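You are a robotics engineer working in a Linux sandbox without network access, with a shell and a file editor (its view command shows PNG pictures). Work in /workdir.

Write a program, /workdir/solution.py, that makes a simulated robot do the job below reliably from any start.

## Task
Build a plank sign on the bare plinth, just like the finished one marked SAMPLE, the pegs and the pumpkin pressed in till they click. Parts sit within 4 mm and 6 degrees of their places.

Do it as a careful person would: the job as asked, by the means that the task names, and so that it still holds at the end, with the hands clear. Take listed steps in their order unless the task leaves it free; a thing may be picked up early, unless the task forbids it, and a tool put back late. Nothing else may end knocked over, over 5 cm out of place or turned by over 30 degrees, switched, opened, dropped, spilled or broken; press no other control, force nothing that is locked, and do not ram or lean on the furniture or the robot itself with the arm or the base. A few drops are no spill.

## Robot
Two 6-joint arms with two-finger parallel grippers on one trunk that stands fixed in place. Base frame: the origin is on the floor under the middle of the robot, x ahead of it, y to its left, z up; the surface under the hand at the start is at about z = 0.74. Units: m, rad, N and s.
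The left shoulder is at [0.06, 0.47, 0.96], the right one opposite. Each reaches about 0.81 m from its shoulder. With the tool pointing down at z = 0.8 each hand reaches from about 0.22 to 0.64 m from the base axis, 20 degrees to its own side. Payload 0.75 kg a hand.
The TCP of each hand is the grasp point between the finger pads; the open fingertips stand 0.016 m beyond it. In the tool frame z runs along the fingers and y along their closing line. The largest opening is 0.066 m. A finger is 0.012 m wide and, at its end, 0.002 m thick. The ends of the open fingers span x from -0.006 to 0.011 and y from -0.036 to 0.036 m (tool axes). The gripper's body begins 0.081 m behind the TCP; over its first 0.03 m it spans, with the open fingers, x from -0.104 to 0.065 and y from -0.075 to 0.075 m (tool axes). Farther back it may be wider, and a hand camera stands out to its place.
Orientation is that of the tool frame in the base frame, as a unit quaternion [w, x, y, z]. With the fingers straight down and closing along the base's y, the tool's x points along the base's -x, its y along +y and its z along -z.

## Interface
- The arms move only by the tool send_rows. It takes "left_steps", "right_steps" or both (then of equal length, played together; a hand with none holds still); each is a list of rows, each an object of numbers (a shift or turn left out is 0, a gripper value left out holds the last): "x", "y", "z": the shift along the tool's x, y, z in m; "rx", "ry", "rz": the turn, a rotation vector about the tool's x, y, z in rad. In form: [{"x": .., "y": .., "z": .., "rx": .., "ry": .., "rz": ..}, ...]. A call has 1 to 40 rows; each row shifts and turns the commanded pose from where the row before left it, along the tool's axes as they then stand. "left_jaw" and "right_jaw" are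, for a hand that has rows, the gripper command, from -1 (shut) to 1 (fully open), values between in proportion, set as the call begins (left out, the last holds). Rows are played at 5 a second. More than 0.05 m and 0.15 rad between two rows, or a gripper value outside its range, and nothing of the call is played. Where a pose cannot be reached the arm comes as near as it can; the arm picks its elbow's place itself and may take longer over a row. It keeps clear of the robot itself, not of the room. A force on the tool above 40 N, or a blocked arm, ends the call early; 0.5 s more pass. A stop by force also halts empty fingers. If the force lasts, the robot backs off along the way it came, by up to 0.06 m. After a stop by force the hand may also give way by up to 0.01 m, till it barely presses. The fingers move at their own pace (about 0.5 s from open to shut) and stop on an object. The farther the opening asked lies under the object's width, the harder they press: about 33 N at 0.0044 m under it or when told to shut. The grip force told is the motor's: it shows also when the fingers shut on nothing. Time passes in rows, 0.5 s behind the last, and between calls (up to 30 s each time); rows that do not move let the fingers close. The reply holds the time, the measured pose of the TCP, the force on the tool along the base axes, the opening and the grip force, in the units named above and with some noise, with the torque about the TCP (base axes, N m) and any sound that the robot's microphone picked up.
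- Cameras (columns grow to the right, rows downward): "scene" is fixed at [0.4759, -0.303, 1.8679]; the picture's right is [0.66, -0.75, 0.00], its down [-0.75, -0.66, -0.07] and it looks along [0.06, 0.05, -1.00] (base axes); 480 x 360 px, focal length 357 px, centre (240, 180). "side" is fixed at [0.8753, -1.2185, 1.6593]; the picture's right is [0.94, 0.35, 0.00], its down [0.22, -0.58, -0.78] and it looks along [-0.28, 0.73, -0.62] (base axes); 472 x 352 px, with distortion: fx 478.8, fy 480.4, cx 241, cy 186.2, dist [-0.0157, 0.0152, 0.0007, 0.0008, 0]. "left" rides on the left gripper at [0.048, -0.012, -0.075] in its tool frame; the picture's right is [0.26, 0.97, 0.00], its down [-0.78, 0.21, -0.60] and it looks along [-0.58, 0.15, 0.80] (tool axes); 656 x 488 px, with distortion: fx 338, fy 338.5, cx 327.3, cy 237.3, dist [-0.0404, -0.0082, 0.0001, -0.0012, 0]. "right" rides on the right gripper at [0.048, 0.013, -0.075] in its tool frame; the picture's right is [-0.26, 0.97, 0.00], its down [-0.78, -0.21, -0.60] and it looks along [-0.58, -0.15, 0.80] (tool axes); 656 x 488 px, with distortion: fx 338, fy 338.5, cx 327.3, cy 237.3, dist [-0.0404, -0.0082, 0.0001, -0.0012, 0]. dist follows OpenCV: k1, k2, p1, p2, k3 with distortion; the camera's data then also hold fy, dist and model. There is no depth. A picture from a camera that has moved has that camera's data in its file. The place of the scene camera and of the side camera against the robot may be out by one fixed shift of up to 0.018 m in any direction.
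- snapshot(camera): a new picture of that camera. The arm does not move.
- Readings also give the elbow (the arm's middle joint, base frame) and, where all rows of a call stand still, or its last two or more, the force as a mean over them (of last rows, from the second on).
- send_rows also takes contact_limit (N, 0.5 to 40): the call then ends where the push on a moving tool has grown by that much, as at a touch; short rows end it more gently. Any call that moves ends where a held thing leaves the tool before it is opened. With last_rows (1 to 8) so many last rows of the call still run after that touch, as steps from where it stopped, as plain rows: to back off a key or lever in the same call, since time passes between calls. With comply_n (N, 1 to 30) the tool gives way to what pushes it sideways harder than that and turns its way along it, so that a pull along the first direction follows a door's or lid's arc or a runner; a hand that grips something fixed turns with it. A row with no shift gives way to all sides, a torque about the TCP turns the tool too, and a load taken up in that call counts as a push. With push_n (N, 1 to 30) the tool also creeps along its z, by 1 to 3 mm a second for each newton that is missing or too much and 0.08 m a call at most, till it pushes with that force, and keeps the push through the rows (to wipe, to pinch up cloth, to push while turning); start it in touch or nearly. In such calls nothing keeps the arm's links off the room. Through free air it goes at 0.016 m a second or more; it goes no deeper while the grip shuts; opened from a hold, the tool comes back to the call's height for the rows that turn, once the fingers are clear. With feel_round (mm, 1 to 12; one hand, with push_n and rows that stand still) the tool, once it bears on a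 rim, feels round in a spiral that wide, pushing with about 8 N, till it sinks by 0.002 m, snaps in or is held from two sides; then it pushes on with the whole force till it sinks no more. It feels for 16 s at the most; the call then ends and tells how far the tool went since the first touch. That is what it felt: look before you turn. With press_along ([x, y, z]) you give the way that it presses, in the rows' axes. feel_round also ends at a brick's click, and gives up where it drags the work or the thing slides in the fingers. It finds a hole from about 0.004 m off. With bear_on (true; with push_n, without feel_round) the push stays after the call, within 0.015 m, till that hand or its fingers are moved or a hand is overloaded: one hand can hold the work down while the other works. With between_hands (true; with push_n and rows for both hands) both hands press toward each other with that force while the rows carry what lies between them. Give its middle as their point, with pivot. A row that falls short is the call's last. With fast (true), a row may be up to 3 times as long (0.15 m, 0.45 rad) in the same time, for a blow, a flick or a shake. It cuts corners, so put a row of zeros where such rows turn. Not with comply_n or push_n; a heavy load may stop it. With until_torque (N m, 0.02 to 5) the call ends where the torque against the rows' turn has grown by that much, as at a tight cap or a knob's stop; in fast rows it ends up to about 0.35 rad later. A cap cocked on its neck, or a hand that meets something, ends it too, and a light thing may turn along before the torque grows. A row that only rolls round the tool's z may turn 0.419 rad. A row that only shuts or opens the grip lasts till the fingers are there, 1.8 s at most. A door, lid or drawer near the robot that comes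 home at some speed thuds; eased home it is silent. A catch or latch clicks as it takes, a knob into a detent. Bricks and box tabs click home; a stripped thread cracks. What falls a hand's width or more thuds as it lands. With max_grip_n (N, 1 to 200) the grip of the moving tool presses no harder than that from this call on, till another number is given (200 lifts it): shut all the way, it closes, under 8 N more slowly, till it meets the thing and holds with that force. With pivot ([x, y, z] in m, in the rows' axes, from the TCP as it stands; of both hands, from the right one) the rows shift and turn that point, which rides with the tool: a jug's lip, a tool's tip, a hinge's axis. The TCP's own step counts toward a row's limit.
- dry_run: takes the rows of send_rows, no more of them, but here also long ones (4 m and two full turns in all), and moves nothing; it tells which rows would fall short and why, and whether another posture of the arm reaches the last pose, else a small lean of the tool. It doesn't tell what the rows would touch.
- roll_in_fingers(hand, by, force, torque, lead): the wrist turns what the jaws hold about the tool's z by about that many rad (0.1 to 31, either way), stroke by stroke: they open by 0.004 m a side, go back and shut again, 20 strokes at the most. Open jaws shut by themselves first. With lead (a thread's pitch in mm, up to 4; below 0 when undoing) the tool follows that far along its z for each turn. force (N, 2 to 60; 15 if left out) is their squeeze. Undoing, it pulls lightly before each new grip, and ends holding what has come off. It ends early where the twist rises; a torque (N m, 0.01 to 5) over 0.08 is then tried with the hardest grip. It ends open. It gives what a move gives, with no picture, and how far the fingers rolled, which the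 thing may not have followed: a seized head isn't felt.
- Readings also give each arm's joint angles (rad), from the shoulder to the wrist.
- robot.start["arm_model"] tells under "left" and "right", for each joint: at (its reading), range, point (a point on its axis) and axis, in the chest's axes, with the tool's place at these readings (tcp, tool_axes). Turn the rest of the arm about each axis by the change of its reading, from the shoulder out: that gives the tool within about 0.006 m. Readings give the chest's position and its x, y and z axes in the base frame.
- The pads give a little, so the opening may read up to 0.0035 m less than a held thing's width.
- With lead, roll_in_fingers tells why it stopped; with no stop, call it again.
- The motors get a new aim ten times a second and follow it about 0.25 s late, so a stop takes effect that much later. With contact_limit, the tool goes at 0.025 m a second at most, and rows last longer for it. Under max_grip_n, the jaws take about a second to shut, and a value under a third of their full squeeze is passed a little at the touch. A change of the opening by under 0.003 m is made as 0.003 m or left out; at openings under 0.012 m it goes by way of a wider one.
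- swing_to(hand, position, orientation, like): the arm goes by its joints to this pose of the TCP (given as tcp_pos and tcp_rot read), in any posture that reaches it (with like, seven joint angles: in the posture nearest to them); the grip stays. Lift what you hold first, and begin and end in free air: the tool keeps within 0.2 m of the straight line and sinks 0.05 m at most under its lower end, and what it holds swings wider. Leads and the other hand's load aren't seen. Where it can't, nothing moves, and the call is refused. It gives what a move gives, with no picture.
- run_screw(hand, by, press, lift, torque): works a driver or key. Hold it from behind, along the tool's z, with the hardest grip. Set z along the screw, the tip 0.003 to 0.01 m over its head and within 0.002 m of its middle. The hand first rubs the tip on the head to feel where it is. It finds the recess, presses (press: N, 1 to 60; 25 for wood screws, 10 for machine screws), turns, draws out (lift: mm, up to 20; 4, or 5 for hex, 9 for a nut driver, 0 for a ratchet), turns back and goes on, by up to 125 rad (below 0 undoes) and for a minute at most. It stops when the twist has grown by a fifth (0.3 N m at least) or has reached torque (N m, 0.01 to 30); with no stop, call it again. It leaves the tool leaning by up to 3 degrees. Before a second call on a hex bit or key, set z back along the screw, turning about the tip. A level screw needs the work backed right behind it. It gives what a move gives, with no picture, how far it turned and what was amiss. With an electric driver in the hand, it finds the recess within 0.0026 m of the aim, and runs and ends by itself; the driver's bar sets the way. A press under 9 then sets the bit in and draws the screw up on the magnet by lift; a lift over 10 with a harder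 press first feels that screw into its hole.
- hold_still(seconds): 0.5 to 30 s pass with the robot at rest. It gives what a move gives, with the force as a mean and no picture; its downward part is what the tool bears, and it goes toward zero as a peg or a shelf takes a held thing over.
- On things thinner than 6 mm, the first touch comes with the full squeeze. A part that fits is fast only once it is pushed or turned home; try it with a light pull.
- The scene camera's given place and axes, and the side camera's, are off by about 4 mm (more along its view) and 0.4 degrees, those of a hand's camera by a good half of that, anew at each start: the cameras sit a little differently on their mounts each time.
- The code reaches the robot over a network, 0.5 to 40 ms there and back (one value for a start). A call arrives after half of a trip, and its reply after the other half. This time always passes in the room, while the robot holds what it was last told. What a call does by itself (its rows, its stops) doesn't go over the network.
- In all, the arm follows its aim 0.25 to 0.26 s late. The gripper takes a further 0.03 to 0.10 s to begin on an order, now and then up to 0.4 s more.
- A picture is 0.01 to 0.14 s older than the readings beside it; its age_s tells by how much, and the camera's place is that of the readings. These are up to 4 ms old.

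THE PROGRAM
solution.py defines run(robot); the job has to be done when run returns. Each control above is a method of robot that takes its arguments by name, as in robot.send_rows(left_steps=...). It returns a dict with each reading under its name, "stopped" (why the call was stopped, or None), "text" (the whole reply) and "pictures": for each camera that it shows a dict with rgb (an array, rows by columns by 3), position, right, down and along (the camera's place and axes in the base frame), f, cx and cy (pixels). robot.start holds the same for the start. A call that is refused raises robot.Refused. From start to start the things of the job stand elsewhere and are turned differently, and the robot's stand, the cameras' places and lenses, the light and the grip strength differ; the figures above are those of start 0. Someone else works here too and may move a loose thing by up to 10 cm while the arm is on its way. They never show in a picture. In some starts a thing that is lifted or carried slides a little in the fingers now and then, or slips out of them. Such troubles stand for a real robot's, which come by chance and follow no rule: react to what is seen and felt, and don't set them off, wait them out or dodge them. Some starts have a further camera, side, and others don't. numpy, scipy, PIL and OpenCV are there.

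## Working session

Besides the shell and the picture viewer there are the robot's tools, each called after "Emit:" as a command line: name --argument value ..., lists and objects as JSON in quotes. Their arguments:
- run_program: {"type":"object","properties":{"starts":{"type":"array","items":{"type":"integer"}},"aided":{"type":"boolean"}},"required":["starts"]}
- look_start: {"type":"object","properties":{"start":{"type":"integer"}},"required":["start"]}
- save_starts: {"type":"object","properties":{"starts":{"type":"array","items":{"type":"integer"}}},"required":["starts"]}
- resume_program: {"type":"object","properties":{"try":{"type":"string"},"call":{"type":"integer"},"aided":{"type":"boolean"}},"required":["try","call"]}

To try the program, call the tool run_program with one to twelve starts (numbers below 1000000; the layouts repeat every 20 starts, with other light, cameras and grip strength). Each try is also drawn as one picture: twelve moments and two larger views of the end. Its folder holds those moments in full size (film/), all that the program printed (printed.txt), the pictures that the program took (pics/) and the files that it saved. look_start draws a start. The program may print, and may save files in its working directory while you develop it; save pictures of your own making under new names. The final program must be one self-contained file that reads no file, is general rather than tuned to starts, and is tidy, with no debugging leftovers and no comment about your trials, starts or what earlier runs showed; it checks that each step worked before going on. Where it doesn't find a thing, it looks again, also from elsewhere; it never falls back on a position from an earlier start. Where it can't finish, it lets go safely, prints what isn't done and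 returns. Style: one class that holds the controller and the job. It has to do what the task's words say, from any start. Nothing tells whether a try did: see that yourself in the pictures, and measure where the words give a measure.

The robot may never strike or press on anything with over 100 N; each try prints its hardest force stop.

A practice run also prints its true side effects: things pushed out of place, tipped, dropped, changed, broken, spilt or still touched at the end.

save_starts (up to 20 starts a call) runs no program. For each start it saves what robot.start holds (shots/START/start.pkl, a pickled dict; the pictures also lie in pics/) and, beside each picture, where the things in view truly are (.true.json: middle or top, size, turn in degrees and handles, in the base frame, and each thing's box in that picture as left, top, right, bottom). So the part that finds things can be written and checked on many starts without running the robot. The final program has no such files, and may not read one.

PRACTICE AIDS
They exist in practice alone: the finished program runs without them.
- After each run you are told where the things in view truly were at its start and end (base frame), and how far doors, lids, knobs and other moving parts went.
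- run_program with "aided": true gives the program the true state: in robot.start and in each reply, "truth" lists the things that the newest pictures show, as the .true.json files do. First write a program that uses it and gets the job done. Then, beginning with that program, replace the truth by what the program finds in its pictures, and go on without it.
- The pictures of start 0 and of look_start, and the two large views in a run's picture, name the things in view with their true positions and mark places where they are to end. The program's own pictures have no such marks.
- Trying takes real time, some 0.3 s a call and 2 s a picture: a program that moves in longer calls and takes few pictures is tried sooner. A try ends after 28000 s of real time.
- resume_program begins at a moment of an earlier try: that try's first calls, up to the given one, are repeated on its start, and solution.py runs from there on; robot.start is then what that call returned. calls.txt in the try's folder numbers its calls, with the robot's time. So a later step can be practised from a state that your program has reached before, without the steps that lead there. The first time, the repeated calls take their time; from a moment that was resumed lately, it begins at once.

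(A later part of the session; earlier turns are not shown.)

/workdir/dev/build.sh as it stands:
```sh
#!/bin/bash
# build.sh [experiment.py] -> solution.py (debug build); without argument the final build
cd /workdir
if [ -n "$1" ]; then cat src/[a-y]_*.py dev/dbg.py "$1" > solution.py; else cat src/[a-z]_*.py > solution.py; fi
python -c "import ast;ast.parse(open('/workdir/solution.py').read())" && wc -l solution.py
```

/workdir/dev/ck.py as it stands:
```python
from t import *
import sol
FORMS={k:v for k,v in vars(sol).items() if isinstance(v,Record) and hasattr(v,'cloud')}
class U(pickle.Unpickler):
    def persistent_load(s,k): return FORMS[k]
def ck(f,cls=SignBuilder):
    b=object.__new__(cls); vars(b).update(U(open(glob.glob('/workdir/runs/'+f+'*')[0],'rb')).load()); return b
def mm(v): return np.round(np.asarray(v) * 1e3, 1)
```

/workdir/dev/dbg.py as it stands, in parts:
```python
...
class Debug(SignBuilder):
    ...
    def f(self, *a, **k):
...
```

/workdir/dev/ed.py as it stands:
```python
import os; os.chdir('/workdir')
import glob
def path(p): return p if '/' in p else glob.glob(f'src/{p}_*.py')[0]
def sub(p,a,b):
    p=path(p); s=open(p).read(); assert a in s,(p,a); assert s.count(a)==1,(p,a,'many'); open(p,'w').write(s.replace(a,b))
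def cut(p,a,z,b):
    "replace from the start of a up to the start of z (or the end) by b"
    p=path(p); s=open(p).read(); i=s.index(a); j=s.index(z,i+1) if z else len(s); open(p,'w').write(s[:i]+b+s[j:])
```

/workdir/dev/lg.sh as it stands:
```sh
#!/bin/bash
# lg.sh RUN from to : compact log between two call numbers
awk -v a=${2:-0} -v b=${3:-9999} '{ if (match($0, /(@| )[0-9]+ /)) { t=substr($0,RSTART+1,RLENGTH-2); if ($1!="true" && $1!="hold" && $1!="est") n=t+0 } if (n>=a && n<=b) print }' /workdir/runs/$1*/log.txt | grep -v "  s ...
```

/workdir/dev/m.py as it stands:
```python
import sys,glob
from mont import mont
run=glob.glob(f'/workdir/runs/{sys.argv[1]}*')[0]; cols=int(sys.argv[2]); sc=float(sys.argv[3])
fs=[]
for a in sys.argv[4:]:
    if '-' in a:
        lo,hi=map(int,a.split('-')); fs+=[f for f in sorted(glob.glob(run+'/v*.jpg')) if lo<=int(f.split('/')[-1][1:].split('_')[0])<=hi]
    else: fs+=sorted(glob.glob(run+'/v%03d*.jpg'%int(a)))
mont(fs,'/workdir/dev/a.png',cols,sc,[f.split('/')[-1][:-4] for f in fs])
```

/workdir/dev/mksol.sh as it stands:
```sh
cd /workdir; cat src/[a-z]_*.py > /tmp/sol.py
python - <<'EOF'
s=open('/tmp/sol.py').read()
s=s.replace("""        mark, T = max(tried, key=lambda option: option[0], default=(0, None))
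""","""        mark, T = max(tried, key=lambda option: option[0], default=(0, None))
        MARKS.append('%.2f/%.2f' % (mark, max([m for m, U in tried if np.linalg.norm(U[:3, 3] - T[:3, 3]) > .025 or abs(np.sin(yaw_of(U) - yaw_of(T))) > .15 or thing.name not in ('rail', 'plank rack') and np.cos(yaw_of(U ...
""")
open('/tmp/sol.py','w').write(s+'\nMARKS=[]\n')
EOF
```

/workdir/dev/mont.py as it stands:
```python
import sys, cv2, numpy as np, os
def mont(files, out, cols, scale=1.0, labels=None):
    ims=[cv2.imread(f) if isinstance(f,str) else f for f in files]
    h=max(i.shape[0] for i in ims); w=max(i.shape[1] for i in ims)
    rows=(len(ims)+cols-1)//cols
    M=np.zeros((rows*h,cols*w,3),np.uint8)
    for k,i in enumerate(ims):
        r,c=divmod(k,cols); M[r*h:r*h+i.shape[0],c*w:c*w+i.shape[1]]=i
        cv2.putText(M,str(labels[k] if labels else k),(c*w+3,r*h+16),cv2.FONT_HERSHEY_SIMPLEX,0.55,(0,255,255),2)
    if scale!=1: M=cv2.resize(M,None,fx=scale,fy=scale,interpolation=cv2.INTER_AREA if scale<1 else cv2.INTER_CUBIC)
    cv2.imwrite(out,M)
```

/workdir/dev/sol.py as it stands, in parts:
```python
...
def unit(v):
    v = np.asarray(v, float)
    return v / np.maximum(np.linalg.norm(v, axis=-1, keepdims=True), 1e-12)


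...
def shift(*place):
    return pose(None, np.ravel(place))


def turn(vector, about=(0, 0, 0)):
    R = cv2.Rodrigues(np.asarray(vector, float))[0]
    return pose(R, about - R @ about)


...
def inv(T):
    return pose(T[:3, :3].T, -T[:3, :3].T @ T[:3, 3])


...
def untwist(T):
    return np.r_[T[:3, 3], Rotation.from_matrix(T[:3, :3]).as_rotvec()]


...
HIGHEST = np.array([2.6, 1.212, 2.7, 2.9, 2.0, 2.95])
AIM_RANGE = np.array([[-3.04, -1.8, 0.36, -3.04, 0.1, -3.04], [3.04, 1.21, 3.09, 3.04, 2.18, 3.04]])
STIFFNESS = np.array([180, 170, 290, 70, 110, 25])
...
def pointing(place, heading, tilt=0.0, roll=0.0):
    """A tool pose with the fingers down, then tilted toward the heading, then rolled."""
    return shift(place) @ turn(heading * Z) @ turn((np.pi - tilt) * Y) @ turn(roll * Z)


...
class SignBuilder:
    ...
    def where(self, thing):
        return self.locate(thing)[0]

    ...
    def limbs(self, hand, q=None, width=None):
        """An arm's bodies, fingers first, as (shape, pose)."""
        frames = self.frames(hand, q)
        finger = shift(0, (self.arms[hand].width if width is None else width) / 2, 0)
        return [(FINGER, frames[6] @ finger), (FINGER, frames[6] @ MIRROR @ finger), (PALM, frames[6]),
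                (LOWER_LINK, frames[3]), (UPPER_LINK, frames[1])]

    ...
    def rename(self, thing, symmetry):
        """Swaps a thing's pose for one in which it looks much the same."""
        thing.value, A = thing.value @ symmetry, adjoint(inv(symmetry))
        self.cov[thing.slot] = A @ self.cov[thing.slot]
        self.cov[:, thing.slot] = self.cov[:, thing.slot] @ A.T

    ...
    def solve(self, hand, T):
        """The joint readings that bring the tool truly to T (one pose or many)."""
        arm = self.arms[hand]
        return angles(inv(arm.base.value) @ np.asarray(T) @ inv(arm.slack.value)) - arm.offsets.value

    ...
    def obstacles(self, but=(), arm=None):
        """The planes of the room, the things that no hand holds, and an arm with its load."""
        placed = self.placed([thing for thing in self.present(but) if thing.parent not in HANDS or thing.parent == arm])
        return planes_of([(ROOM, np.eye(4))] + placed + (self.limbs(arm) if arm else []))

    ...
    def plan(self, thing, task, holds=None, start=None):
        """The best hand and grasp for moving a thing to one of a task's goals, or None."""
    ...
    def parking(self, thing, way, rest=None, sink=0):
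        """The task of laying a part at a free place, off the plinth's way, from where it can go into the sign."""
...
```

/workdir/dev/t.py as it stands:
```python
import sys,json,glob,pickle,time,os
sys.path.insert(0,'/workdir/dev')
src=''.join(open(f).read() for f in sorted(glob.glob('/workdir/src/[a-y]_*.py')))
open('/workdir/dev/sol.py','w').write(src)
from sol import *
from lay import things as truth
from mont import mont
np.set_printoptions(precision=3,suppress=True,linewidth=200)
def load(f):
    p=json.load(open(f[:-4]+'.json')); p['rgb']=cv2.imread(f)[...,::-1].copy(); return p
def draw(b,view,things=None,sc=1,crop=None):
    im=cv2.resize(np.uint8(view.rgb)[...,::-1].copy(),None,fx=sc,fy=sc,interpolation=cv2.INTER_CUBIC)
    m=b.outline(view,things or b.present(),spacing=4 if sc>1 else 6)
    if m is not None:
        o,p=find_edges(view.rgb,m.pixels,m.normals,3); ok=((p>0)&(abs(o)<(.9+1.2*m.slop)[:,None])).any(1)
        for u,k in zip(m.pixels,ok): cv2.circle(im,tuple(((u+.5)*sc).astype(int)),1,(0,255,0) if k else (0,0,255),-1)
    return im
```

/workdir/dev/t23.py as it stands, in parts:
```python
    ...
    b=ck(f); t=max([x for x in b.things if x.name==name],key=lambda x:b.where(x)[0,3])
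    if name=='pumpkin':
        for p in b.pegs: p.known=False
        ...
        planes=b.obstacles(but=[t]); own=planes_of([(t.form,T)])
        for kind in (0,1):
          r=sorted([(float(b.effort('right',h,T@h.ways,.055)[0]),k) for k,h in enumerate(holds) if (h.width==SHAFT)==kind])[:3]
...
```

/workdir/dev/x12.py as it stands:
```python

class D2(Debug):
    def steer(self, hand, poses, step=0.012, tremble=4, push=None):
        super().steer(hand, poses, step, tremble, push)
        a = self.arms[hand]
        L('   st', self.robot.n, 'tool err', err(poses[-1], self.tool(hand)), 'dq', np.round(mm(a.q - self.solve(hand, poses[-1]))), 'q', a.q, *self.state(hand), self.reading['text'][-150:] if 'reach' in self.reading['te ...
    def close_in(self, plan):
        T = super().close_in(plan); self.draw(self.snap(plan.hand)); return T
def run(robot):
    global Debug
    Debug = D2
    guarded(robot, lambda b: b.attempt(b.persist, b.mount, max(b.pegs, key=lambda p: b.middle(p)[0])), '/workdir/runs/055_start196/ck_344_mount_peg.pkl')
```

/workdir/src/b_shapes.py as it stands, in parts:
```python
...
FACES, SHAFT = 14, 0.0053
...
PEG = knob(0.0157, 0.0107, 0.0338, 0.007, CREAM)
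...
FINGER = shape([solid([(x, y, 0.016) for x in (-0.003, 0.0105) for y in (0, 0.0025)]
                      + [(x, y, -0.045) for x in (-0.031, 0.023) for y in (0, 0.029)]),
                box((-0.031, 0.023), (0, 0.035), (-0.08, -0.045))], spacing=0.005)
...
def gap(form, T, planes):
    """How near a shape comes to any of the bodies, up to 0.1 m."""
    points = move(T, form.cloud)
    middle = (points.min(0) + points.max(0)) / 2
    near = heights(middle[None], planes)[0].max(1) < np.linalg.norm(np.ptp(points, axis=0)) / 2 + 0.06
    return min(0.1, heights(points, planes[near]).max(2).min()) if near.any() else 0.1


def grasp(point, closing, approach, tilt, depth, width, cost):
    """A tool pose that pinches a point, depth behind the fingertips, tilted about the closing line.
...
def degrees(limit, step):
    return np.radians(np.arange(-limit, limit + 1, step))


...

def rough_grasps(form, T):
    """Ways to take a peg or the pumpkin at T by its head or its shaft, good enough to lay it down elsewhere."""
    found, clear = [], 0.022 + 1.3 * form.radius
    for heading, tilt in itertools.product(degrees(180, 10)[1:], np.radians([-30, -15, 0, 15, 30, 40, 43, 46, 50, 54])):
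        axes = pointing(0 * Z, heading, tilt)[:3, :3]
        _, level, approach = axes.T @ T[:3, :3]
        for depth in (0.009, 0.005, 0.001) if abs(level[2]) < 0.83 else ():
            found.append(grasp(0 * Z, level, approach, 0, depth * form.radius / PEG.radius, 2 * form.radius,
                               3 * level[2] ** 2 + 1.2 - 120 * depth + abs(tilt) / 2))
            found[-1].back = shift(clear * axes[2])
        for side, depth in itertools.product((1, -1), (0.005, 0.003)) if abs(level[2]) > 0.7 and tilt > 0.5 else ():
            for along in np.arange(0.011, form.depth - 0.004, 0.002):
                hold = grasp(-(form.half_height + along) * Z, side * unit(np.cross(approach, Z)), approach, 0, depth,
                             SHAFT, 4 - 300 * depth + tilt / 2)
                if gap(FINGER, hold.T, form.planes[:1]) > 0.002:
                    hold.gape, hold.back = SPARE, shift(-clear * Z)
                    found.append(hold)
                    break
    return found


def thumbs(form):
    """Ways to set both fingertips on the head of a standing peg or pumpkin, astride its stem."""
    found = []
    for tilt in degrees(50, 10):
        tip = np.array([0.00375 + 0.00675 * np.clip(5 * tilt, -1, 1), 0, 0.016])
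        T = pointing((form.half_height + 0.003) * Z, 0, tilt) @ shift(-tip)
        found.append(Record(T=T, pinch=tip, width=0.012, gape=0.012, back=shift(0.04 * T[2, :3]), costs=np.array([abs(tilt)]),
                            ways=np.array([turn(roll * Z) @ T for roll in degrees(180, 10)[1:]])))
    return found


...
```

```bash
cd /workdir; bash dev/lg.sh 063_start227 326 345 | cut -c1-170; echo; bash dev/lg.sh 063_start247 358 384 | cut -c1-170; echo;  bash dev/lg.sh 063_start236 308 340 | cut -c1-170; cd dev; python - <<'EOF'
from mont import mont
import glob
fs=[]
for r,lo,hi in ((227,330,345),(247,360,380),(236,310,330)):
    fs+=[f for f in sorted(glob.glob(f'/workdir/runs/063_start{r}/v*.jpg')) if lo<=int(f.split('/')[-1][1:4])<=hi][:3]
mont(fs,'/workdir/dev/a.png',3,.7,[f[-25:-4] for f in fs])
EOF
```

```text
 HEARD 326 snap
 guide 326 f 8 miss [0.3 0.2 1 ] rot [0.1 0.1 0 ] w 29.0
 guide 327 f 3 miss [0.2 0.1 0.2] rot [0 0.1 -0.1] w 29.0
> release peg plinth @327 t=932
 est peg True [0.4 0.7 0 ] mm [0 -0 -0.1] deg
 true cream pumpkin peg [104 22 222] -69 0
> mount pumpkin @329 t=935
> park pumpkin @329 t=935
> pick @329 t=935
 hold right cost 8.8 at [0 0 -30.5] z [-0.7 0.72 -0.02] y [0.72 0.7 0 ] skew 45
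 settle 336 tries 2 left 1.4
 settle 337 tries 1 left 1.3
 shut 338 w 0.0 grip 18.800
! pick Trouble('the grasp missed the pumpkin')
! park Trouble('the grasp missed the pumpkin')
!! 340 the grasp missed the pumpkin @ mount>mount>fetch>park>pick>grab>take_hold>take_hold
> recover left @340 t=958
> recover right @340 t=958
> mount pumpkin @340 t=958
> park pumpkin @340 t=958
> pick @340 t=958
 hold right cost 9.6 at [0 0 -30.5] z [-0.7 0.72 -0.02] y [0.72 0.7 0 ] skew 45
! pick Trouble('the pumpkin has shifted')
! park Trouble('the pumpkin has shifted')
!! 343 the pumpkin has shifted @ mount>mount>fetch>park>pick>grab>take_hold>take_hold>close_in
> recover left @343 t=964
> recover right @343 t=964
> mount pumpkin @343 t=964
> park pumpkin @343 t=964
! park Blocked("the pumpkin can't be moved to a better place")
!! 343 the pumpkin can't be moved to a better place @ mount>mount>fetch>park
> recover left @343 t=964
> recover right @343 t=964

 settle 363 tries 3 left 1.1
 settle 366 tries 3 left 14.8
 shut 367 w 0.0 grip 24.800
! pick Trouble('the grasp missed the pumpkin')
! park Trouble('the grasp missed the pumpkin')
!! 369 the grasp missed the pumpkin @ mount>mount>fetch>park>pick>grab>take_hold>take_hold
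> recover left @369 t=1030
> recover right @369 t=1030
> mount pumpkin @369 t=1030
> park pumpkin @369 t=1030
> pick @369 t=1030
 hold right cost 9.0 at [0 0 -28.5] z [-0.71 0.69 0.09] y [0.7 0.72 0 ] skew 44
 see 372 right d 0.0mm 0.0deg ok: 1 bad: ['pumpkin']
 see 374 right d 0.2mm 0.2deg ok: 2 bad: ['pumpkin']
 see 376 right d 0.0mm 0.0deg ok: 1 bad: ['pumpkin']
! pick Trouble('the pumpkin is not where it should be')
! park Trouble('the pumpkin is not where it should be')
!! 376 the pumpkin is not where it should be @ mount>mount>fetch>park>pick>grab>take_hold>take_hold>close_in>lose
> recover left @376 t=1044
> recover right @376 t=1044
> mount pumpkin @376 t=1044
> at_home pumpkin @376 t=1044
< at_home False cpu 0.0
> search pumpkin @379 t=1057
> fit_part pumpkin @383 t=1069
< fit_part (True, array([0.788, -0.054, 0.763]), array([0.195, 0.978, 0.076])) cpu 2.0
> park pumpkin @383 t=1069
! park Blocked("the pumpkin can't be moved to a better place")
!! 383 the pumpkin can't be moved to a better place @ mount>mount>fetch>park
> recover left @383 t=1069
> recover right @383 t=1069

 est rail True [0.5 0.1 -0.3] mm [-0.1 -0.2 0.1] deg
 true sign cap rail [-0 23 215] 0 0
> mount peg @309 t=898
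> park peg @309 t=898
> pick @309 t=898
 hold right cost 8.9 at [0 0 -23.7] z [-0.71 0.7 0.06] y [0.7 0.71 0 ] skew 44
 settle 314 tries 1 left 1.5
 settle 317 tries 3 left 4.2
 shut 318 w 0.0 grip 25.700
! pick Trouble('the grasp missed the peg')
! park Trouble('the grasp missed the peg')
!! 320 the grasp missed the peg @ mount>mount>fetch>park>pick>grab>take_hold>take_hold
> recover left @320 t=928
> recover right @320 t=928
> mount peg @320 t=928
> park peg @320 t=928
> pick @320 t=928
 hold right cost 8.8 at [0 0 -23.7] z [-0.71 0.7 0.07] y [0.7 0.71 0 ] skew 44
! pick Trouble('the peg has shifted')
! park Trouble('the peg has shifted')
!! 323 the peg has shifted @ mount>mount>fetch>park>pick>grab>take_hold>take_hold>close_in
> recover left @323 t=937
> recover right @323 t=937
> mount peg @323 t=937
> park peg @323 t=937
> pick @323 t=937
 hold right cost 9.7 at [0 0 0] z [-0.7 0.71 0.12] y [-0.36 -0.49 0.8 ] skew 0
 settle 328 tries 1 left 1.5
 settle 331 tries 3 left 0.9
 shut 332 w 27.2 grip 33.000
 guide 335 f 0 miss [-0.5 0.3 1.3] rot [-0.1 0.4 -0 ] w 27.2
 settle 336 tries 1 left 0.8
 guide 337 f 1 miss [-0.2 0.2 -0.8] rot [0 0.2 -0.1] w 27.2
> release peg @337 t=973
> pick @339 t=977
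 hold right cost 1.4 at [0 0 1.7] z [-0.87 0 -0.5 ] y [0 1 0] skew 0
```

View /workdir/dev/a.png

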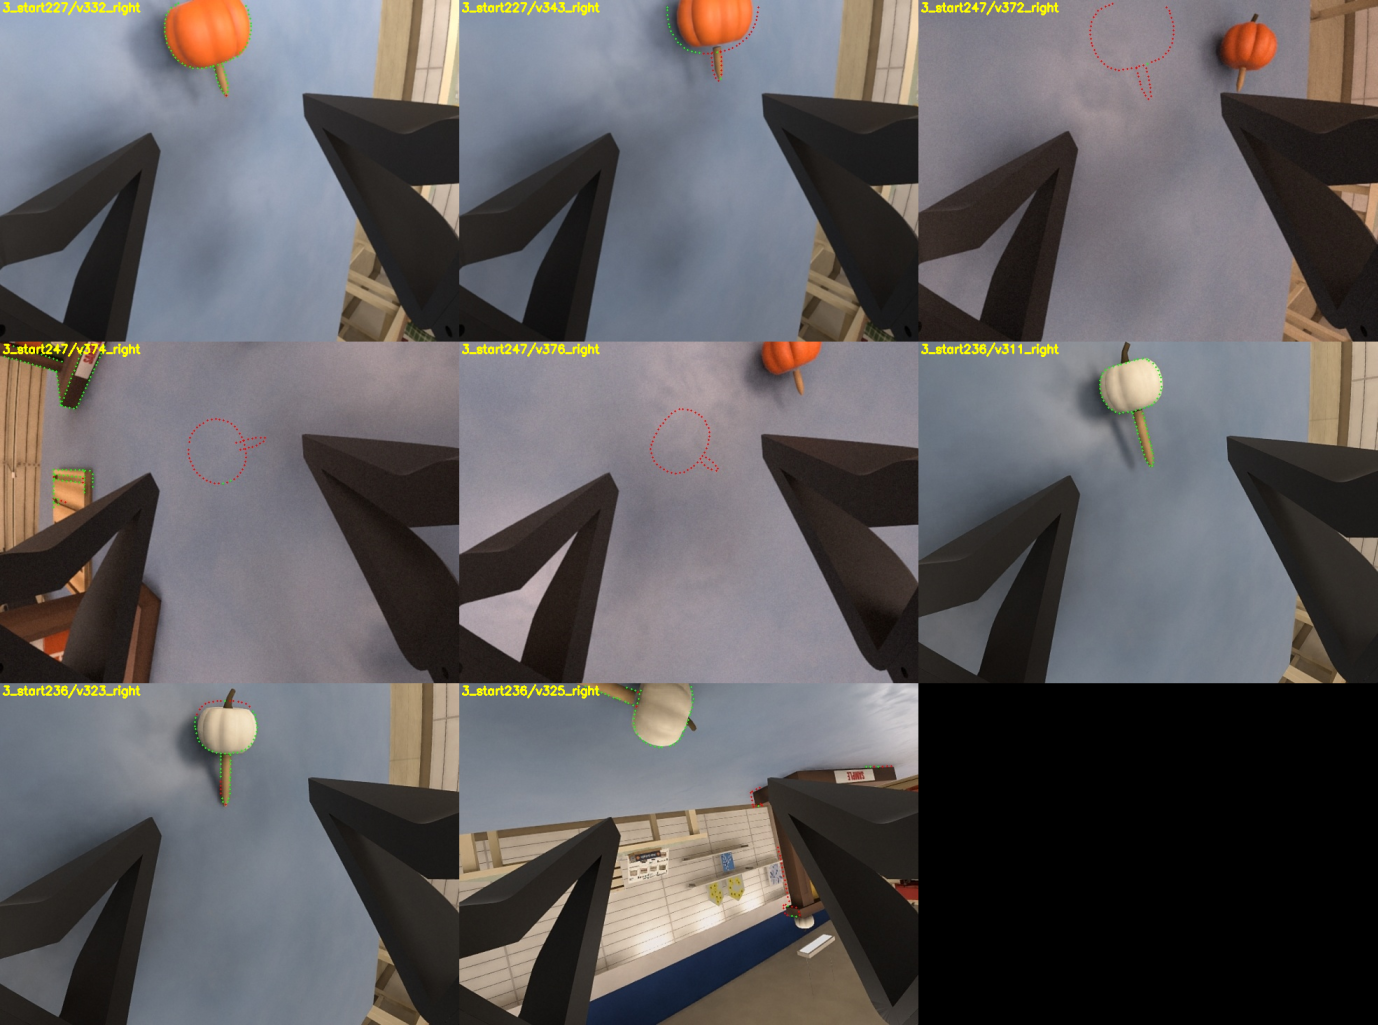

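```bash
cd /workdir/dev; cat > t26.py <<'EOF'
from ck import *
import os
for pat in ('061_start207/ck_*end','063_start227/ck_340','063_start247/ck_369','063_start236/ck_320','063_start256/ck_*end','063_start228/ck_*end','062_start196/ck_*end','055_start196/ck_356','055_start187/ck_*end'):
    b=ck(pat); a=b.arms['right']
    print(pat, mm(a.offsets.value), 'base', np.round(untwist(inv(a.shoulder)@a.base.value)*1e3,1), 'bias',mm(a.bias))
EOF
python t26.py; grep -n "offsets" ../src/*.py | cut -c1-200; bash lg.sh 063_start247 352 362 | cut -c1-170 | tail -5
```

```text
061_start207/ck_*end [-8.3  1.   0.2 33.4 42.1 15.1] base [ 5.7 -0.9 -0.8  3.5 -0.6 -0.2] bias [ 0.6 18.5 -3.4  0.5 -3.2 -2.2]
063_start227/ck_340 [-5.2  1.8 -1.8 32.9 42.4 16.5] base [ 6.7  2.1 -0.5  3.3 -0.2 -0.1] bias [ -2.6  15.6 -25.   15.8   6.1 -18.5]
063_start247/ck_369 [-15.3   2.8  -1.7  34.4  41.8   7.4] base [-3.7 -2.8 -0.2  3.3 -1.1 -0.4] bias [ 1.1  4.7 -2.  -4.  -3.1  6.5]
063_start236/ck_320 [-12.4  -4.7   2.8  51.3 -33.3 -51.9] base [-0.5  4.3  0.   3.4  2.9 -0.3] bias [  0.1   4.2  -0.2  15.1  -4.4 -13.6]
063_start256/ck_*end [ -6.   -6.3   3.4  51.4 -33.8 -53.6] base [ 3.8 -4.2  0.3  3.2  4.6 -0.2] bias [  4.2 -12.5   8.8 -12.   -0.4   4.1]
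063_start228/ck_*end [ 29.2  -0.5  -9.5 -56.1  10.7 -71.5] base [ 2.7  3.3 -0.9 -6.9  3.5  0.8] bias [-3.2 -2.4 -6.5 -3.5  3.8  9.2]
062_start196/ck_*end [-11.3  -5.1   3.3  50.5 -34.4 -53.5] base [-1.5  3.4  0.6  3.4  4.3 -0.3] bias [-2.5  5.1 -4.3  4.5  8.9 -6.6]
055_start196/ck_356 [-11.7  -5.1   3.3  50.5 -34.4 -53.4] base [-2.1  3.   0.6  3.4  4.3 -0.3] bias [  0.4  25.  -18.7  12.4  -1.3 -15.7]
055_start187/ck_*end [-11.6   1.7  -2.1  33.6  43.3  12.1] base [ 2.2 -4.8 -0.9  2.9 -0.5 -0.3] bias [  2.5  -8.9  13.6  17.8  -9.8 -11.5]
../src/d_state.py:20:                offsets=self.node(np.zeros(6), [0.03, 0.02, 0.02, 0.05, 0.05, 0.05]),
../src/d_state.py:37:        """Six more unknowns: a pose, or an arm's joint offsets."""
../src/d_state.py:69:        frames = arm.base.value @ links((arm.q if q is None else q) + arm.offsets.value)
../src/d_state.py:82:            J[:, arm.base.slot], J[:, arm.offsets.slot] = adjoint(arm.base.value), screws(frames)
../src/e_seeing.py:98:            offsets, power = find_edges(view.rgb, marks.pixels, marks.normals, reach + 1)
../src/e_seeing.py:99:            offsets = offsets + (marks.across @ change)[:, None]
../src/e_seeing.py:102:                miss = offsets - (marks.across @ change)[:, None]
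../src/e_seeing.py:107:                change = self.cov @ np.linalg.solve(identity + gain, told @ offsets[chosen])
../src/e_seeing.py:372:                offsets, power = find_edges(view.rgb, marks.pixels, marks.normals, 2.5)
../src/e_seeing.py:373:                votes[quarter] = (2 * ((power > 0) & (np.abs(offsets) < 1)).any(1) - 1) @ marks.weight
../src/f_moving.py:6:        return angles(inv(arm.base.value) @ np.asarray(T) @ inv(arm.slack.value)) - arm.offsets.value
 true cream pumpkin peg [104 21 222] -92 1
> mount pumpkin @355 t=997
> park pumpkin @355 t=997
> pick @355 t=997
 hold right cost 9.0 at [0 0 -28.5] z [-0.71 0.69 0.09] y [0.7 0.72 0 ] skew 44
```

```bash
cd /workdir; sed -n 355,370p runs/063_start247/calls.txt | tr '\n' ';'; grep -c swing_to runs/063_*/calls.txt | tr '\n' ' '; grep -n "> pick @355" -A6 runs/063_start247/log.txt | cut -c1-150; cd dev; python m.py 063_start247 2 0.8 356-368; cat > t26.py <<'EOF'
from ck import *
for pat in ('063_start247/ck_355','063_start227/ck_329'):
    b=ck(pat); t=b.pumpkin
    b.rename(t, turn(np.arctan2(*b.where(t)[2, 1::-1]) * Z)); T=b.where(t)
    p=b.plan(t,b.parking(t,[b.where(b.plinth)],sink=.003),rough_grasps(t.form,T)); W=T@p.way
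    print(T[:3,3],T[:3,2],p.cost,b.solve('right',W),W[:3,:3].T.round(2).tolist(),[round(float(mm(gap(*l,b.obstacles(but=[t])))),1) for l in b.limbs('right',b.solve('right',W),.014)])
EOF
python t26.py
```

```text
355 996.8 s send_rows;356 1005.9 s send_rows;357 1007.1 s send_rows;358 1007.1 s snapshot;359 1008.5 s send_rows;360 1009.7 s send_rows;361 1012.7 s send_rows;362 1015.1 s send_rows;363 1017.4 s send_rows;364 1020.2 s send_rows;365 1022.6 s send_rows;366 1025.2 s send_rows;367 1026.3 s send_rows;368 1027.5 s send_rows;369 1030.0 s send_rows;370 1034.5 s send_rows;runs/063_start225/calls.txt:2 runs/063_start227/calls.txt:2 runs/063_start228/calls.txt:2 runs/063_start231/calls.txt:2 runs/063_start232/calls.txt:2 runs/063_start234/calls.txt:2 runs/063_start236/calls.txt:2 runs/063_start237/calls.txt:2 runs/063_start238/calls.txt:2 runs/063_start247/calls.txt:2 runs/063_start248/calls.txt:2 runs/063_start256/calls.txt:2 312:> pick @355 t=997
313-  hold right cost 9.0 at [  0.    0.  -28.5] z [-0.71  0.69  0.09] y [0.7  0.72 0.  ] skew 44
314-  see 358 right d 0.4mm 0.0deg ok: 2 bad: []
315-  settle 363 tries 3 left 1.1
316-  settle 366 tries 3 left 14.8
317-  shut 367 w 0.0 grip 24.800
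318-! pick Trouble('the grasp missed the pumpkin')
[ 0.669 -0.068  0.762] [-0.415  0.898  0.145] 9.385318227887124 [0.515 1.19  0.761 0.316 0.381 1.391] [[-0.46, 0.86, 0.21], [0.69, 0.21, 0.69], [0.55, 0.46, -0.69]] [19.2, 7.9, 19.6, 100.0, 68.3]
[ 0.675 -0.057  0.762] [-0.423  0.898  0.119] 8.750013401241198 [0.517 1.187 0.764 0.297 0.376 1.384] [[-0.48, 0.86, 0.19], [0.68, 0.23, 0.69], [0.55, 0.46, -0.69]] [19.8, 8.4, 20.4, 100.0, 67.6]
```

View /workdir/dev/a.png

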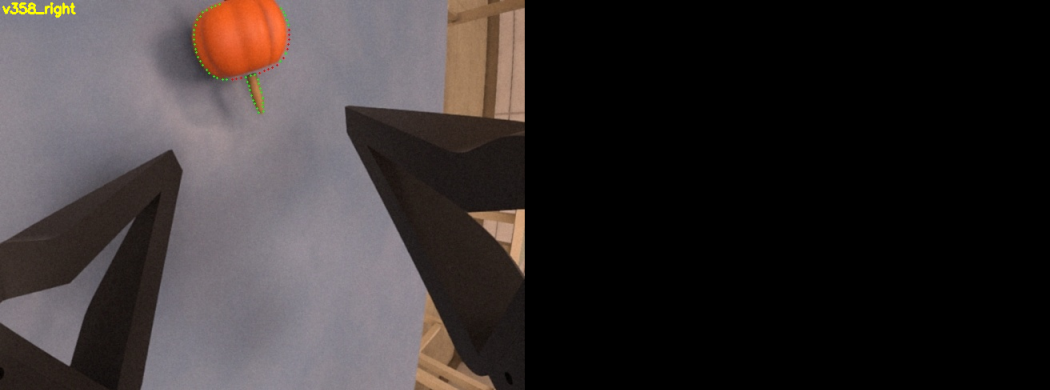

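```bash
cd /workdir/dev; cat > e_.py <<'EOF'
from ed import *
cut('b','def rough_grasps','def thumbs','''def rough_grasps(form, T):
    """Ways to take a peg or the pumpkin at T, good enough to lay it down elsewhere.

    Where it lies across the hand's way, one finger goes over and one under its head or a peg's shaft.
    """
    found, clear = [], 0.022 + 1.3 * form.radius
    pinches = [(0, depth, 2 * form.radius) for depth in (0.003, 0, -0.003)]
    pinches += [(along, 0.005, SHAFT) for along in (0.024, 0.028, 0.032) if form is PEG]
    for heading, tilt in itertools.product(degrees(180, 10)[1:], np.radians([-30, -15, 0, 15, 30, 40, 43, 46, 50, 54])):
        axes = pointing(0 * Z, heading, tilt)[:3, :3]
        _, level, approach = axes.T @ T[:3, :3]
        for depth in (0.009, 0.005, 0.001) if abs(level[2]) < 0.83 else ():
            found.append(grasp(0 * Z, level, approach, 0, depth * form.radius / PEG.radius, 2 * form.radius,
                               3 * level[2] ** 2 + 1.2 - 120 * depth + abs(tilt) / 2))
            found[-1].back = shift(clear * axes[2])
        for side, (along, depth, width) in itertools.product((1, -1), pinches) if abs(level[2]) > 0.7 and tilt > 0.5 else ():
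            hold = grasp(-along * Z, side * unit(np.cross(approach, Z)), approach, 0, depth, width, 3.6 - 150 * depth)
            hold.gape, hold.back = width + 0.009, shift(-clear * Z)
            if not along or gap(FINGER, hold.T, form.planes[:1]) > 0.003:
                found.append(hold)
    return found


''')
sub('a','[3.04, 1.21, 3.09','[3.04, 1.22, 3.09')
EOF
python e_.py; cd ..; sh dev/mksol.sh; cd dev; sed -i "s/    if name=='pumpkin':/    if 0:/; s/for kind in (0,1):/for kind in (0,):/; s/('052_start156.ck_.mount_peg.','peg'),/('063_start236\/ck_*mount_peg*','peg'),('063_start247\/ck_*mount_pumpkin*','pumpkin'),/" t23.py; python t23.py | cut -c1-200
```

```text
052_start148/ck_296_mount_peg [ 0.713 -0.241  0.755] [ 0.288 -0.949  0.129] 1589 281
   right cost 7.3 w 0.0314 at [0. 0. 0.] pinch [ 3.5  0.  19. ] z [ 0.643 -0.    -0.766] q [ 0.405  1.103  0.874 -0.442  0.565 -1.047] to [ 0.45  -0.18   0.755]
052_start148/ck_330_mount_peg [ 0.712 -0.241  0.755] [ 0.287 -0.949  0.129] 1589 281
   right cost 7.4 w 0.0314 at [0. 0. 0.] pinch [ 3.5  0.  19. ] z [ 0.643 -0.    -0.766] q [ 0.393  1.096  0.883 -0.433  0.557  2.079] to [ 0.48  -0.54   0.755]
063_start236/ck_309_mount_peg [ 0.705 -0.115  0.756] [-0.297  0.946  0.132] 1594 286
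   right cost 10.4 w 0.0314 at [0. 0. 0.] pinch [ 3.5  0.  19. ] z [ 0.591  0.341 -0.731] q [ 0.498  1.204  0.7   -0.006  0.523  1.802] to [ 0.57  -0.48   0.755]
063_start236/ck_320_mount_peg [ 0.705 -0.115  0.756] [-0.288  0.949  0.131] 1589 281
   right cost 10.3 w 0.0314 at [0. 0. 0.] pinch [ 3.5  0.  19. ] z [ 0.591  0.341 -0.731] q [ 0.498  1.203  0.699 -0.002  0.524  1.806] to [ 0.57  -0.48   0.755]
063_start247/ck_077_mount_pumpkin [ 0.67  -0.069  0.762] [-0.402  0.908  0.118] 1368 0
     eff 2.1 0.0454 0.0 19.0 tilt 50 [ 0.522  1.164  0.816  0.693  0.38  -2.11 ] [1.0, 41.2, -1.3, -3.8] False
     eff 2.1 0.0454 0.0 19.0 tilt 46 [ 0.574  1.157  0.792  0.215  0.365 -1.626] [2.3, 41.6, -0.1, -8.2] False
     eff 2.1 0.0454 0.0 19.0 tilt 46 [0.562 1.158 0.795 0.238 0.364 1.486] [41.7, 2.4, 6.9, -8.0] False
063_start247/ck_138_mount_pumpkin [ 0.669 -0.069  0.761] [-0.414  0.901  0.128] 1368 0
   right cost 9.6 w 0.0454 at [0. 0. 0.] pinch [ 3.5  0.  19. ] z [ 0.522  0.438 -0.731] q [0.564 1.192 0.7   0.169 0.473 1.558] to [ 0.57  -0.3    0.761]
055_start196/ck_344_mount_peg [ 0.703 -0.115  0.756] [-0.23   0.97   0.084] 1615 307
   right cost 8.4 w 0.0053 at [  0.   0. -32.] pinch [ 3.5  0.  11. ] z [ 0.676  0.246 -0.695] q [ 0.492  1.188  0.791 -0.322  0.411  2.106] to [ 0.6   -0.39   0.755]
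055_start196/ck_356_mount_peg [ 0.703 -0.115  0.756] [-0.232  0.969  0.087] 1613 305
   right cost 8.5 w 0.0053 at [  0.   0. -32.] pinch [ 3.5  0.  11. ] z [ 0.676  0.246 -0.695] q [ 0.492  1.189  0.787 -0.317  0.413  2.103] to [ 0.6   -0.39   0.755]
052_start147/ck_074_mount_pumpkin [ 0.673 -0.067  0.762] [-0.409  0.905  0.119] 1368 0
     eff 2.2 0.0454 0.0 19.0 tilt 46 [ 0.61   1.152  0.81  -0.179  0.342  1.902] [42.9, 1.9, 4.8, -8.3] False
     eff 2.2 0.0454 0.0 19.0 tilt 46 [0.563 1.159 0.795 0.235 0.363 1.487] [41.8, 2.4, 6.2, -8.8] False
     eff 2.2 0.0454 0.0 19.0 tilt 50 [ 0.522  1.168  0.807  0.684  0.385 -2.102] [1.0, 41.3, -1.8, -4.3] False
052_start147/ck_129_mount_pumpkin [ 0.674 -0.067  0.762] [-0.396  0.913  0.1  ] 1368 0
   right cost 9.7 w 0.0454 at [0. 0. 0.] pinch [ 3.5  0.  19. ] z [ 0.522  0.438 -0.731] q [0.564 1.195 0.691 0.166 0.479 1.56 ] to [ 0.57  -0.27   0.761]
057_start207/ck_076_mount_pumpkin [ 0.674 -0.062  0.762] [-0.414  0.903  0.117] 1368 0
     eff 2.1 0.0454 0.0 19.0 tilt 50 [ 0.523  1.161  0.823  0.69   0.373 -2.121] [1.1, 41.5, -2.2, -4.2] False
     eff 2.1 0.0454 0.0 19.0 tilt 46 [ 0.576  1.155  0.796  0.204  0.361 -1.628] [2.4, 41.8, -0.7, -8.3] False
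     eff 2.1 0.0454 0.0 19.0 tilt 46 [0.564 1.156 0.799 0.227 0.36  1.484] [41.9, 2.5, 5.9, -7.7] False
057_start207/ck_128_mount_pumpkin [ 0.675 -0.062  0.762] [-0.411  0.906  0.098] 1368 0
   right cost 9.1 w 0.0454 at [0. 0. 0.] pinch [ 3.5  0.  19. ] z [ 0.522  0.438 -0.731] q [0.566 1.187 0.706 0.16  0.469 1.55 ] to [ 0.6   -0.27   0.761]
```

```bash
cd /workdir; sed -i "s#guarded(robot, .*#guarded(robot, lambda b: b.attempt(b.persist, b.mount, b.pumpkin), '/workdir/runs/057_start207/ck_128_mount_pumpkin.pkl')#" dev/x12.py; bash dev/build.sh dev/x12.py
```

```text
2632 solution.py
```

Emit:
resume_program --try "057_start207" --call 128 --aided true

```text
start 207: the program ran to its end; ended at 516 s after 46 calls; force stops 0; side effects: none; picture: runs/064_start207/film.png
truly, at the start (base frame, m): bare sign plinth middle [0.465, 0.094, 0.753], turned 0.0 degrees; grooved post middle [0.397, -0.252, 0.856], turned -158.0 degrees; grooved post middle [0.431, -0.336, 0.856], turned -68.0 degrees; green plank middle [0.456, 0.31, 0.764], turned -77.0 degrees; orange plank middle [0.558, 0.333, 0.764], turned -77.0 degrees; white plank middle [0.355, 0.288, 0.764], turned -77.0 degrees; red plank middle [0.507, 0.322, 0.764], turned -77.0 degrees; yellow plank middle [0.406, 0.299, 0.764], turned -77.0 degrees; sign cap rail middle [0.3, -0.066, 0.748], turned 140.0 degrees; cream pumpkin peg middle [0.59, -0.124, 0.754], turned 167.0 degrees; cream pumpkin peg middle [0.487, -0.09, 0.754], turned 167.0 degrees; orange wooden pumpkin middle [0.68, -0.07, 0.762], turned -65.0 degrees; plank rack middle [0.456, 0.31, 0.746], turned -77.0 degrees; post and peg rack middle [0.368, -0.313, 0.758], turned -68.0 degrees; finished sample sign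 middle [0.814, 0.288, 0.867], turned -48.0 degrees
truly, at the end (base frame, m): bare sign plinth middle [0.365, 0.038, 0.753], turned 2.0 degrees; grooved post middle [0.264, 0.057, 0.846], turned 1.0 degrees; grooved post middle [0.464, 0.063, 0.846], turned -178.0 degrees; green plank middle [0.456, 0.31, 0.764], turned -77.0 degrees; orange plank middle [0.558, 0.333, 0.764], turned -77.0 degrees; white plank middle [0.355, 0.288, 0.764], turned -77.0 degrees; red plank middle [0.507, 0.322, 0.764], turned -77.0 degrees; yellow plank middle [0.406, 0.299, 0.764], turned -77.0 degrees; sign cap rail middle [0.576, 0.537, 0.748], turned 180.0 degrees; cream pumpkin peg middle [0.59, -0.124, 0.754], turned 167.0 degrees; cream pumpkin peg middle [0.487, -0.09, 0.754], turned 167.0 degrees; orange wooden pumpkin middle [0.451, 0.015, 0.777], turned -88.0 degrees; plank rack middle [0.456, 0.31, 0.746], turned -77.0 degrees; post and peg rack middle [0.368, -0.313, 0.758], turned -68.0 degrees; finished sample sign middle [0.814, 0.288, 0.867], turned -48.0 degrees
[]
calls 174 sim 516 real 171 cpu 13
```

```bash
cd /workdir; cat runs/064_start207/log.txt | cut -c1-180 | head -36; cd dev; python m.py 064 3 0.7 128-150
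```

```text
> mount pumpkin @128 t=0
> park pumpkin @128 t=0
> pick @128 t=0
  hold right cost 9.1 at [0. 0. 0.] z [-0.75  0.66  0.11] y [0.66 0.75 0.  ] skew 41
  see 132 right d 0.6mm 0.1deg ok: 3 bad: []
   st 135 tool err [-0.4  0.1 -1. ] mm [-0.1  0.2  0.1] deg dq [ -2.  -5.   9.  18.  -5. -17.] q [0.561 1.051 0.937 0.222 0.354 1.482] F [4 3 0] lead [  2   4  -8 -18   5  18] w 53
  settle 135 tries 1 left 0.9
   st 136 tool err [-0.1 -1.2  0.5] mm [ 0.3 -0.3  0.1] deg dq [  2.   2.  -2. -16.   5.  18.] q [0.569 1.174 0.747 0.153 0.425 1.557] F [ 3  2 -1] lead [ -2  -2   4  16  -5 -18] w
  settle 136 tries 1 left 1.5
  shut 138 w 41.2 grip 32.100
   st 139 tool err [-1.3 -1.2  0.7] mm [ 0.2 -0.1  0.1] deg dq [-1.  2. -1. -3.  2.  4.] q [0.568 1.075 0.756 0.123 0.515 1.594] F [-5 -2 -2] lead [ 1 -2  1  3 -2 -4] w 41.2 
   st 141 tool err [ 0.6 -1.1  0. ] mm [ 0.2 -0.   0.1] deg dq [ 0. -2.  5. -2. -2.  1.] q [0.119 0.784 1.385 0.896 0.866 0.042] F [-4 -1 -1] lead [ 0  2 -5  2  2 -1] w 41.2 
  guide 141 f 0 miss [-1.1 -0.4 -0.7] rot [-0.2  0.1 -0. ] F [-4 -1 -1] lead [ 0  2 -5  2  2 -1] w 41.2
   st 142 tool err [ 0.  -0.4  0.2] mm [-0.1 -0.   0. ] deg dq [-1.  0.  3.  5. -2. -5.] q [ 0.118  0.852  1.378  0.943  0.831 -0.028] F [ 2  1 -1] lead [ 1  0 -3 -5  2  5] w 41.2 
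  settle 142 tries 1 left 0.2
   st 143 tool err [ 0.7 -0.2 -0.1] mm [ 0.   0.2 -0. ] deg dq [-0. -0.  0. -1.  3.  0.] q [ 0.118  0.869  1.372  0.947  0.828 -0.038] F [ 4  1 -1] lead [ 0  4  0 -1 -3  0] w 41.2 
  guide 143 f 1 miss [-0.8  0.2  0. ] rot [0.  0.1 0.1] F [ 4  1 -1] lead [ 0  4  0 -1 -3  0] w 41.2
> release pumpkin @143 t=433
   st 145 tool err [ 0.5  0.5 -1.2] mm [ 0.1 -0.1  0. ] deg dq [ 0. -5.  3. -4. -1.  4.] q [ 0.053  0.752  1.45   0.898  0.89  -0.032] F [ 1  0 -1] lead [ 0  5 -3  4  1 -4] w 54.2 
> pick @145 t=437
  hold right cost 1.8 at [0. 0. 1.] z [-0.5   0.   -0.87] y [0. 1. 0.] skew 0
  see 148 right d 0.2mm 0.0deg ok: 2 bad: []
   st 151 tool err [ 0.5  0.  -0.4] mm [0.2 0.4 0.3] deg dq [ 0. -1. -2. 12. -1. -4.] q [ 0.664  0.861  1.504 -1.349  0.842  2.132] F [-5 -4  1] lead [  0   1   2 -12   1   4] w 58
  settle 151 tries 1 left 0.7
   st 152 tool err [-0.3 -1.6  0.6] mm [-0.1 -0.2  0. ] deg dq [ -2.  -2.   8. -11.  -2.  10.] q [ 0.633  0.899  1.474 -1.388  0.822  2.139] F [ 0  0 -1] lead [  2   2  -8  11   2 
  settle 152 tries 1 left 1.7
  shut 154 w 42.5 grip 33.100
   st 155 tool err [ 1.6 -0.9  0.1] mm [ 0.2  0.2 -0. ] deg dq [ 1.  1.  1.  5.  2. -1.] q [ 0.635  0.772  1.503 -1.301  0.851  2.014] F [-2 -3  0] lead [-1 -1 -1 -5 -2  1] w 42.5 
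   st 157 tool err [-0.6 -0.5 -1.7] mm [ 0.1 -0.1 -0.1] deg dq [-1. -5.  6. -1.  3. -2.] q [0.789 0.829 1.105 0.449 0.858 2.056] F [-9 -8 -3] lead [ 1  5 -6  1 -3  2] w 42.5 
  guide 157 f 0 miss [-0.6 -1.4  1.2] rot [-0.1  0.   0.2] F [-9 -8 -3] lead [ 1  5 -6  1 -3  2] w 42.5
  see 159 left d 0.4mm 0.1deg ok: 7 bad: []
  see 161 left d 0.7mm 0.2deg ok: 8 bad: []
  see 163 left d 0.8mm 0.2deg ok: 6 bad: []
  watch 163 in hand [0.7 0.1 1.8] mm [0.3 0.9 0.3] deg scatter [0.4]
   st 164 tool err [-1.3  0.5 -1.2] mm [ 0.1 -0.2 -0.1] deg dq [-3. -2.  2. -2.  4. -3.] q [0.792 0.879 1.097 0.447 0.83  2.053] F [ 2  2 -1] lead [ 3  2 -2  2 -4  3] w 42.5 
   st 165 tool err [0.5 0.1 0.3] mm [-0.2  0.3 -0. ] deg dq [ 0. -2.  5.  4. -9. -4.] q [0.795 0.879 1.1   0.453 0.817 2.052] F [ 6  6 -2] lead [ 0  2 -5 -4  9  4] w 42.5 
```

View /workdir/dev/a.png

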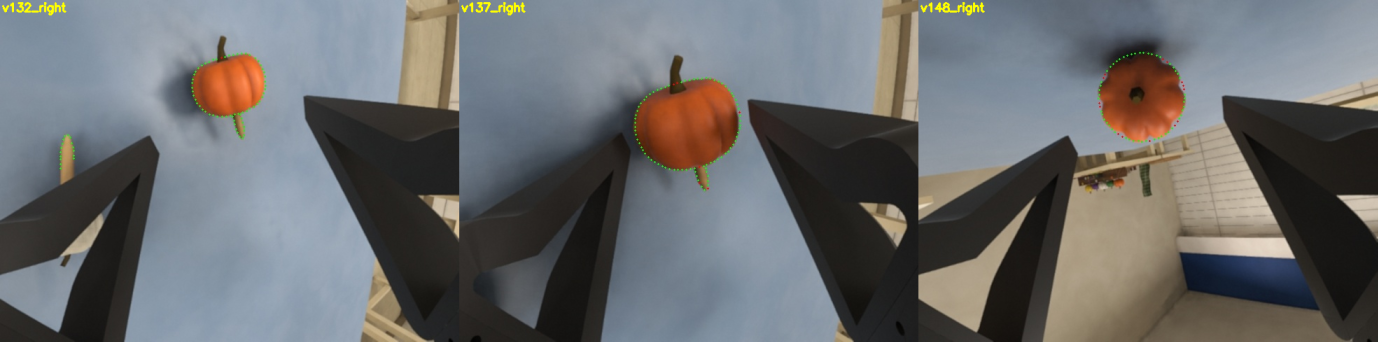

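```bash
cd /workdir; cp -r src src_ctx13_pinch; cd dev; cat > e_.py <<'EOF'
from ed import *
cut('b','def rough_grasps','def thumbs','''def rough_grasps(form, T):
    """Ways to take a peg or the pumpkin at T by its head, good enough to lay it down elsewhere.

    Where it lies across the hand's way, one finger goes over the head and one under it.
    """
    found, clear, width = [], 0.022 + 1.3 * form.radius, 2 * form.radius
    for heading, tilt in itertools.product(degrees(180, 10)[1:], np.radians([-30, -15, 0, 15, 30, 40, 43, 46, 50, 54])):
        axes = pointing(0 * Z, heading, tilt)[:3, :3]
        _, level, approach = axes.T @ T[:3, :3]
        for depth in (0.009, 0.005, 0.001) if abs(level[2]) < 0.83 else ():
            found.append(grasp(0 * Z, level, approach, 0, depth * form.radius / PEG.radius, width,
                               3 * level[2] ** 2 + 1.2 - 120 * depth + abs(tilt) / 2))
            found[-1].back = shift(clear * axes[2])
        for side, depth in itertools.product((1, -1), (0, -0.003, -0.005)) if abs(level[2]) > 0.7 and tilt > 0.5 else ():
            found.append(grasp(0 * Z, side * unit(np.cross(approach, Z)), approach, 0, depth, width, 3.6 - 150 * depth))
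            found[-1].gape, found[-1].back = width + 0.008, shift(-clear * Z)
    return found


''')
EOF
python e_.py; cd ..; sh dev/mksol.sh; cd dev; python t23.py | cut -c1-200 | grep -v eff; cd ..;  sed -i "s#guarded(robot, .*#guarded(robot, lambda b: b.attempt(b.persist, b.mount, max(b.pegs, key=lambda p: b.middle(p)[0])), '/workdir/runs/055_start196/ck_344_mount_peg.pkl')#" dev/x12.py; bash dev/build.sh dev/x12.py
```

```text
052_start148/ck_296_mount_peg [ 0.713 -0.241  0.755] [ 0.288 -0.949  0.129] 1308 0
   right cost 7.3 w 0.0314 at [0. 0. 0.] pinch [ 3.5  0.  19. ] z [ 0.643 -0.    -0.766] q [ 0.405  1.103  0.874 -0.442  0.565 -1.047] to [ 0.45  -0.18   0.755]
052_start148/ck_330_mount_peg [ 0.712 -0.241  0.755] [ 0.287 -0.949  0.129] 1308 0
   right cost 7.4 w 0.0314 at [0. 0. 0.] pinch [ 3.5  0.  19. ] z [ 0.643 -0.    -0.766] q [ 0.393  1.096  0.883 -0.433  0.557  2.079] to [ 0.48  -0.54   0.755]
063_start236/ck_309_mount_peg [ 0.705 -0.115  0.756] [-0.297  0.946  0.132] 1308 0
   right cost 8.4 w 0.0314 at [0. 0. 0.] pinch [ 3.5  0.  21. ] z [ 0.623  0.36  -0.695] q [0.497 1.163 0.807 0.013 0.404 1.779] to [ 0.57  -0.48   0.755]
063_start236/ck_320_mount_peg [ 0.705 -0.115  0.756] [-0.288  0.949  0.131] 1308 0
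   right cost 8.4 w 0.0314 at [0. 0. 0.] pinch [ 3.5  0.  21. ] z [ 0.623  0.36  -0.695] q [0.497 1.163 0.807 0.018 0.405 1.782] to [ 0.57  -0.48   0.755]
063_start247/ck_077_mount_pumpkin [ 0.67  -0.069  0.762] [-0.402  0.908  0.118] 1368 0
063_start247/ck_138_mount_pumpkin [ 0.669 -0.069  0.761] [-0.414  0.901  0.128] 1368 0
   right cost 8.8 w 0.0454 at [0. 0. 0.] pinch [ 3.5  0.  21. ] z [ 0.551  0.462 -0.695] q [0.562 1.151 0.808 0.243 0.359 1.478] to [ 0.57  -0.3    0.761]
055_start196/ck_344_mount_peg [ 0.703 -0.115  0.756] [-0.23   0.97   0.084] 1308 0
   right cost 8.7 w 0.0314 at [0. 0. 0.] pinch [ 3.5  0.  21. ] z [ 0.676  0.246 -0.695] q [ 0.548  1.175  0.784 -0.402  0.446  2.216] to [ 0.63  -0.33   0.755]
055_start196/ck_356_mount_peg [ 0.703 -0.115  0.756] [-0.232  0.969  0.087] 1308 0
   right cost 8.7 w 0.0314 at [0. 0. 0.] pinch [ 3.5  0.  21. ] z [ 0.676  0.246 -0.695] q [ 0.547  1.175  0.781 -0.399  0.447  2.213] to [ 0.63  -0.33   0.755]
052_start147/ck_074_mount_pumpkin [ 0.673 -0.067  0.762] [-0.409  0.905  0.119] 1368 0
052_start147/ck_129_mount_pumpkin [ 0.674 -0.067  0.762] [-0.396  0.913  0.1  ] 1368 0
   right cost 8.8 w 0.0454 at [0. 0. 0.] pinch [ 3.5  0.  21. ] z [ 0.551  0.462 -0.695] q [0.562 1.153 0.801 0.238 0.364 1.481] to [ 0.57  -0.27   0.761]
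057_start207/ck_076_mount_pumpkin [ 0.674 -0.062  0.762] [-0.414  0.903  0.117] 1368 0
057_start207/ck_128_mount_pumpkin [ 0.675 -0.062  0.762] [-0.411  0.906  0.098] 1368 0
   right cost 8.8 w 0.0454 at [0. 0. 0.] pinch [ 3.5  0.  21. ] z [ 0.551  0.462 -0.695] q [0.563 1.147 0.813 0.231 0.355 1.472] to [ 0.6   -0.27   0.761]
2628 solution.py
```

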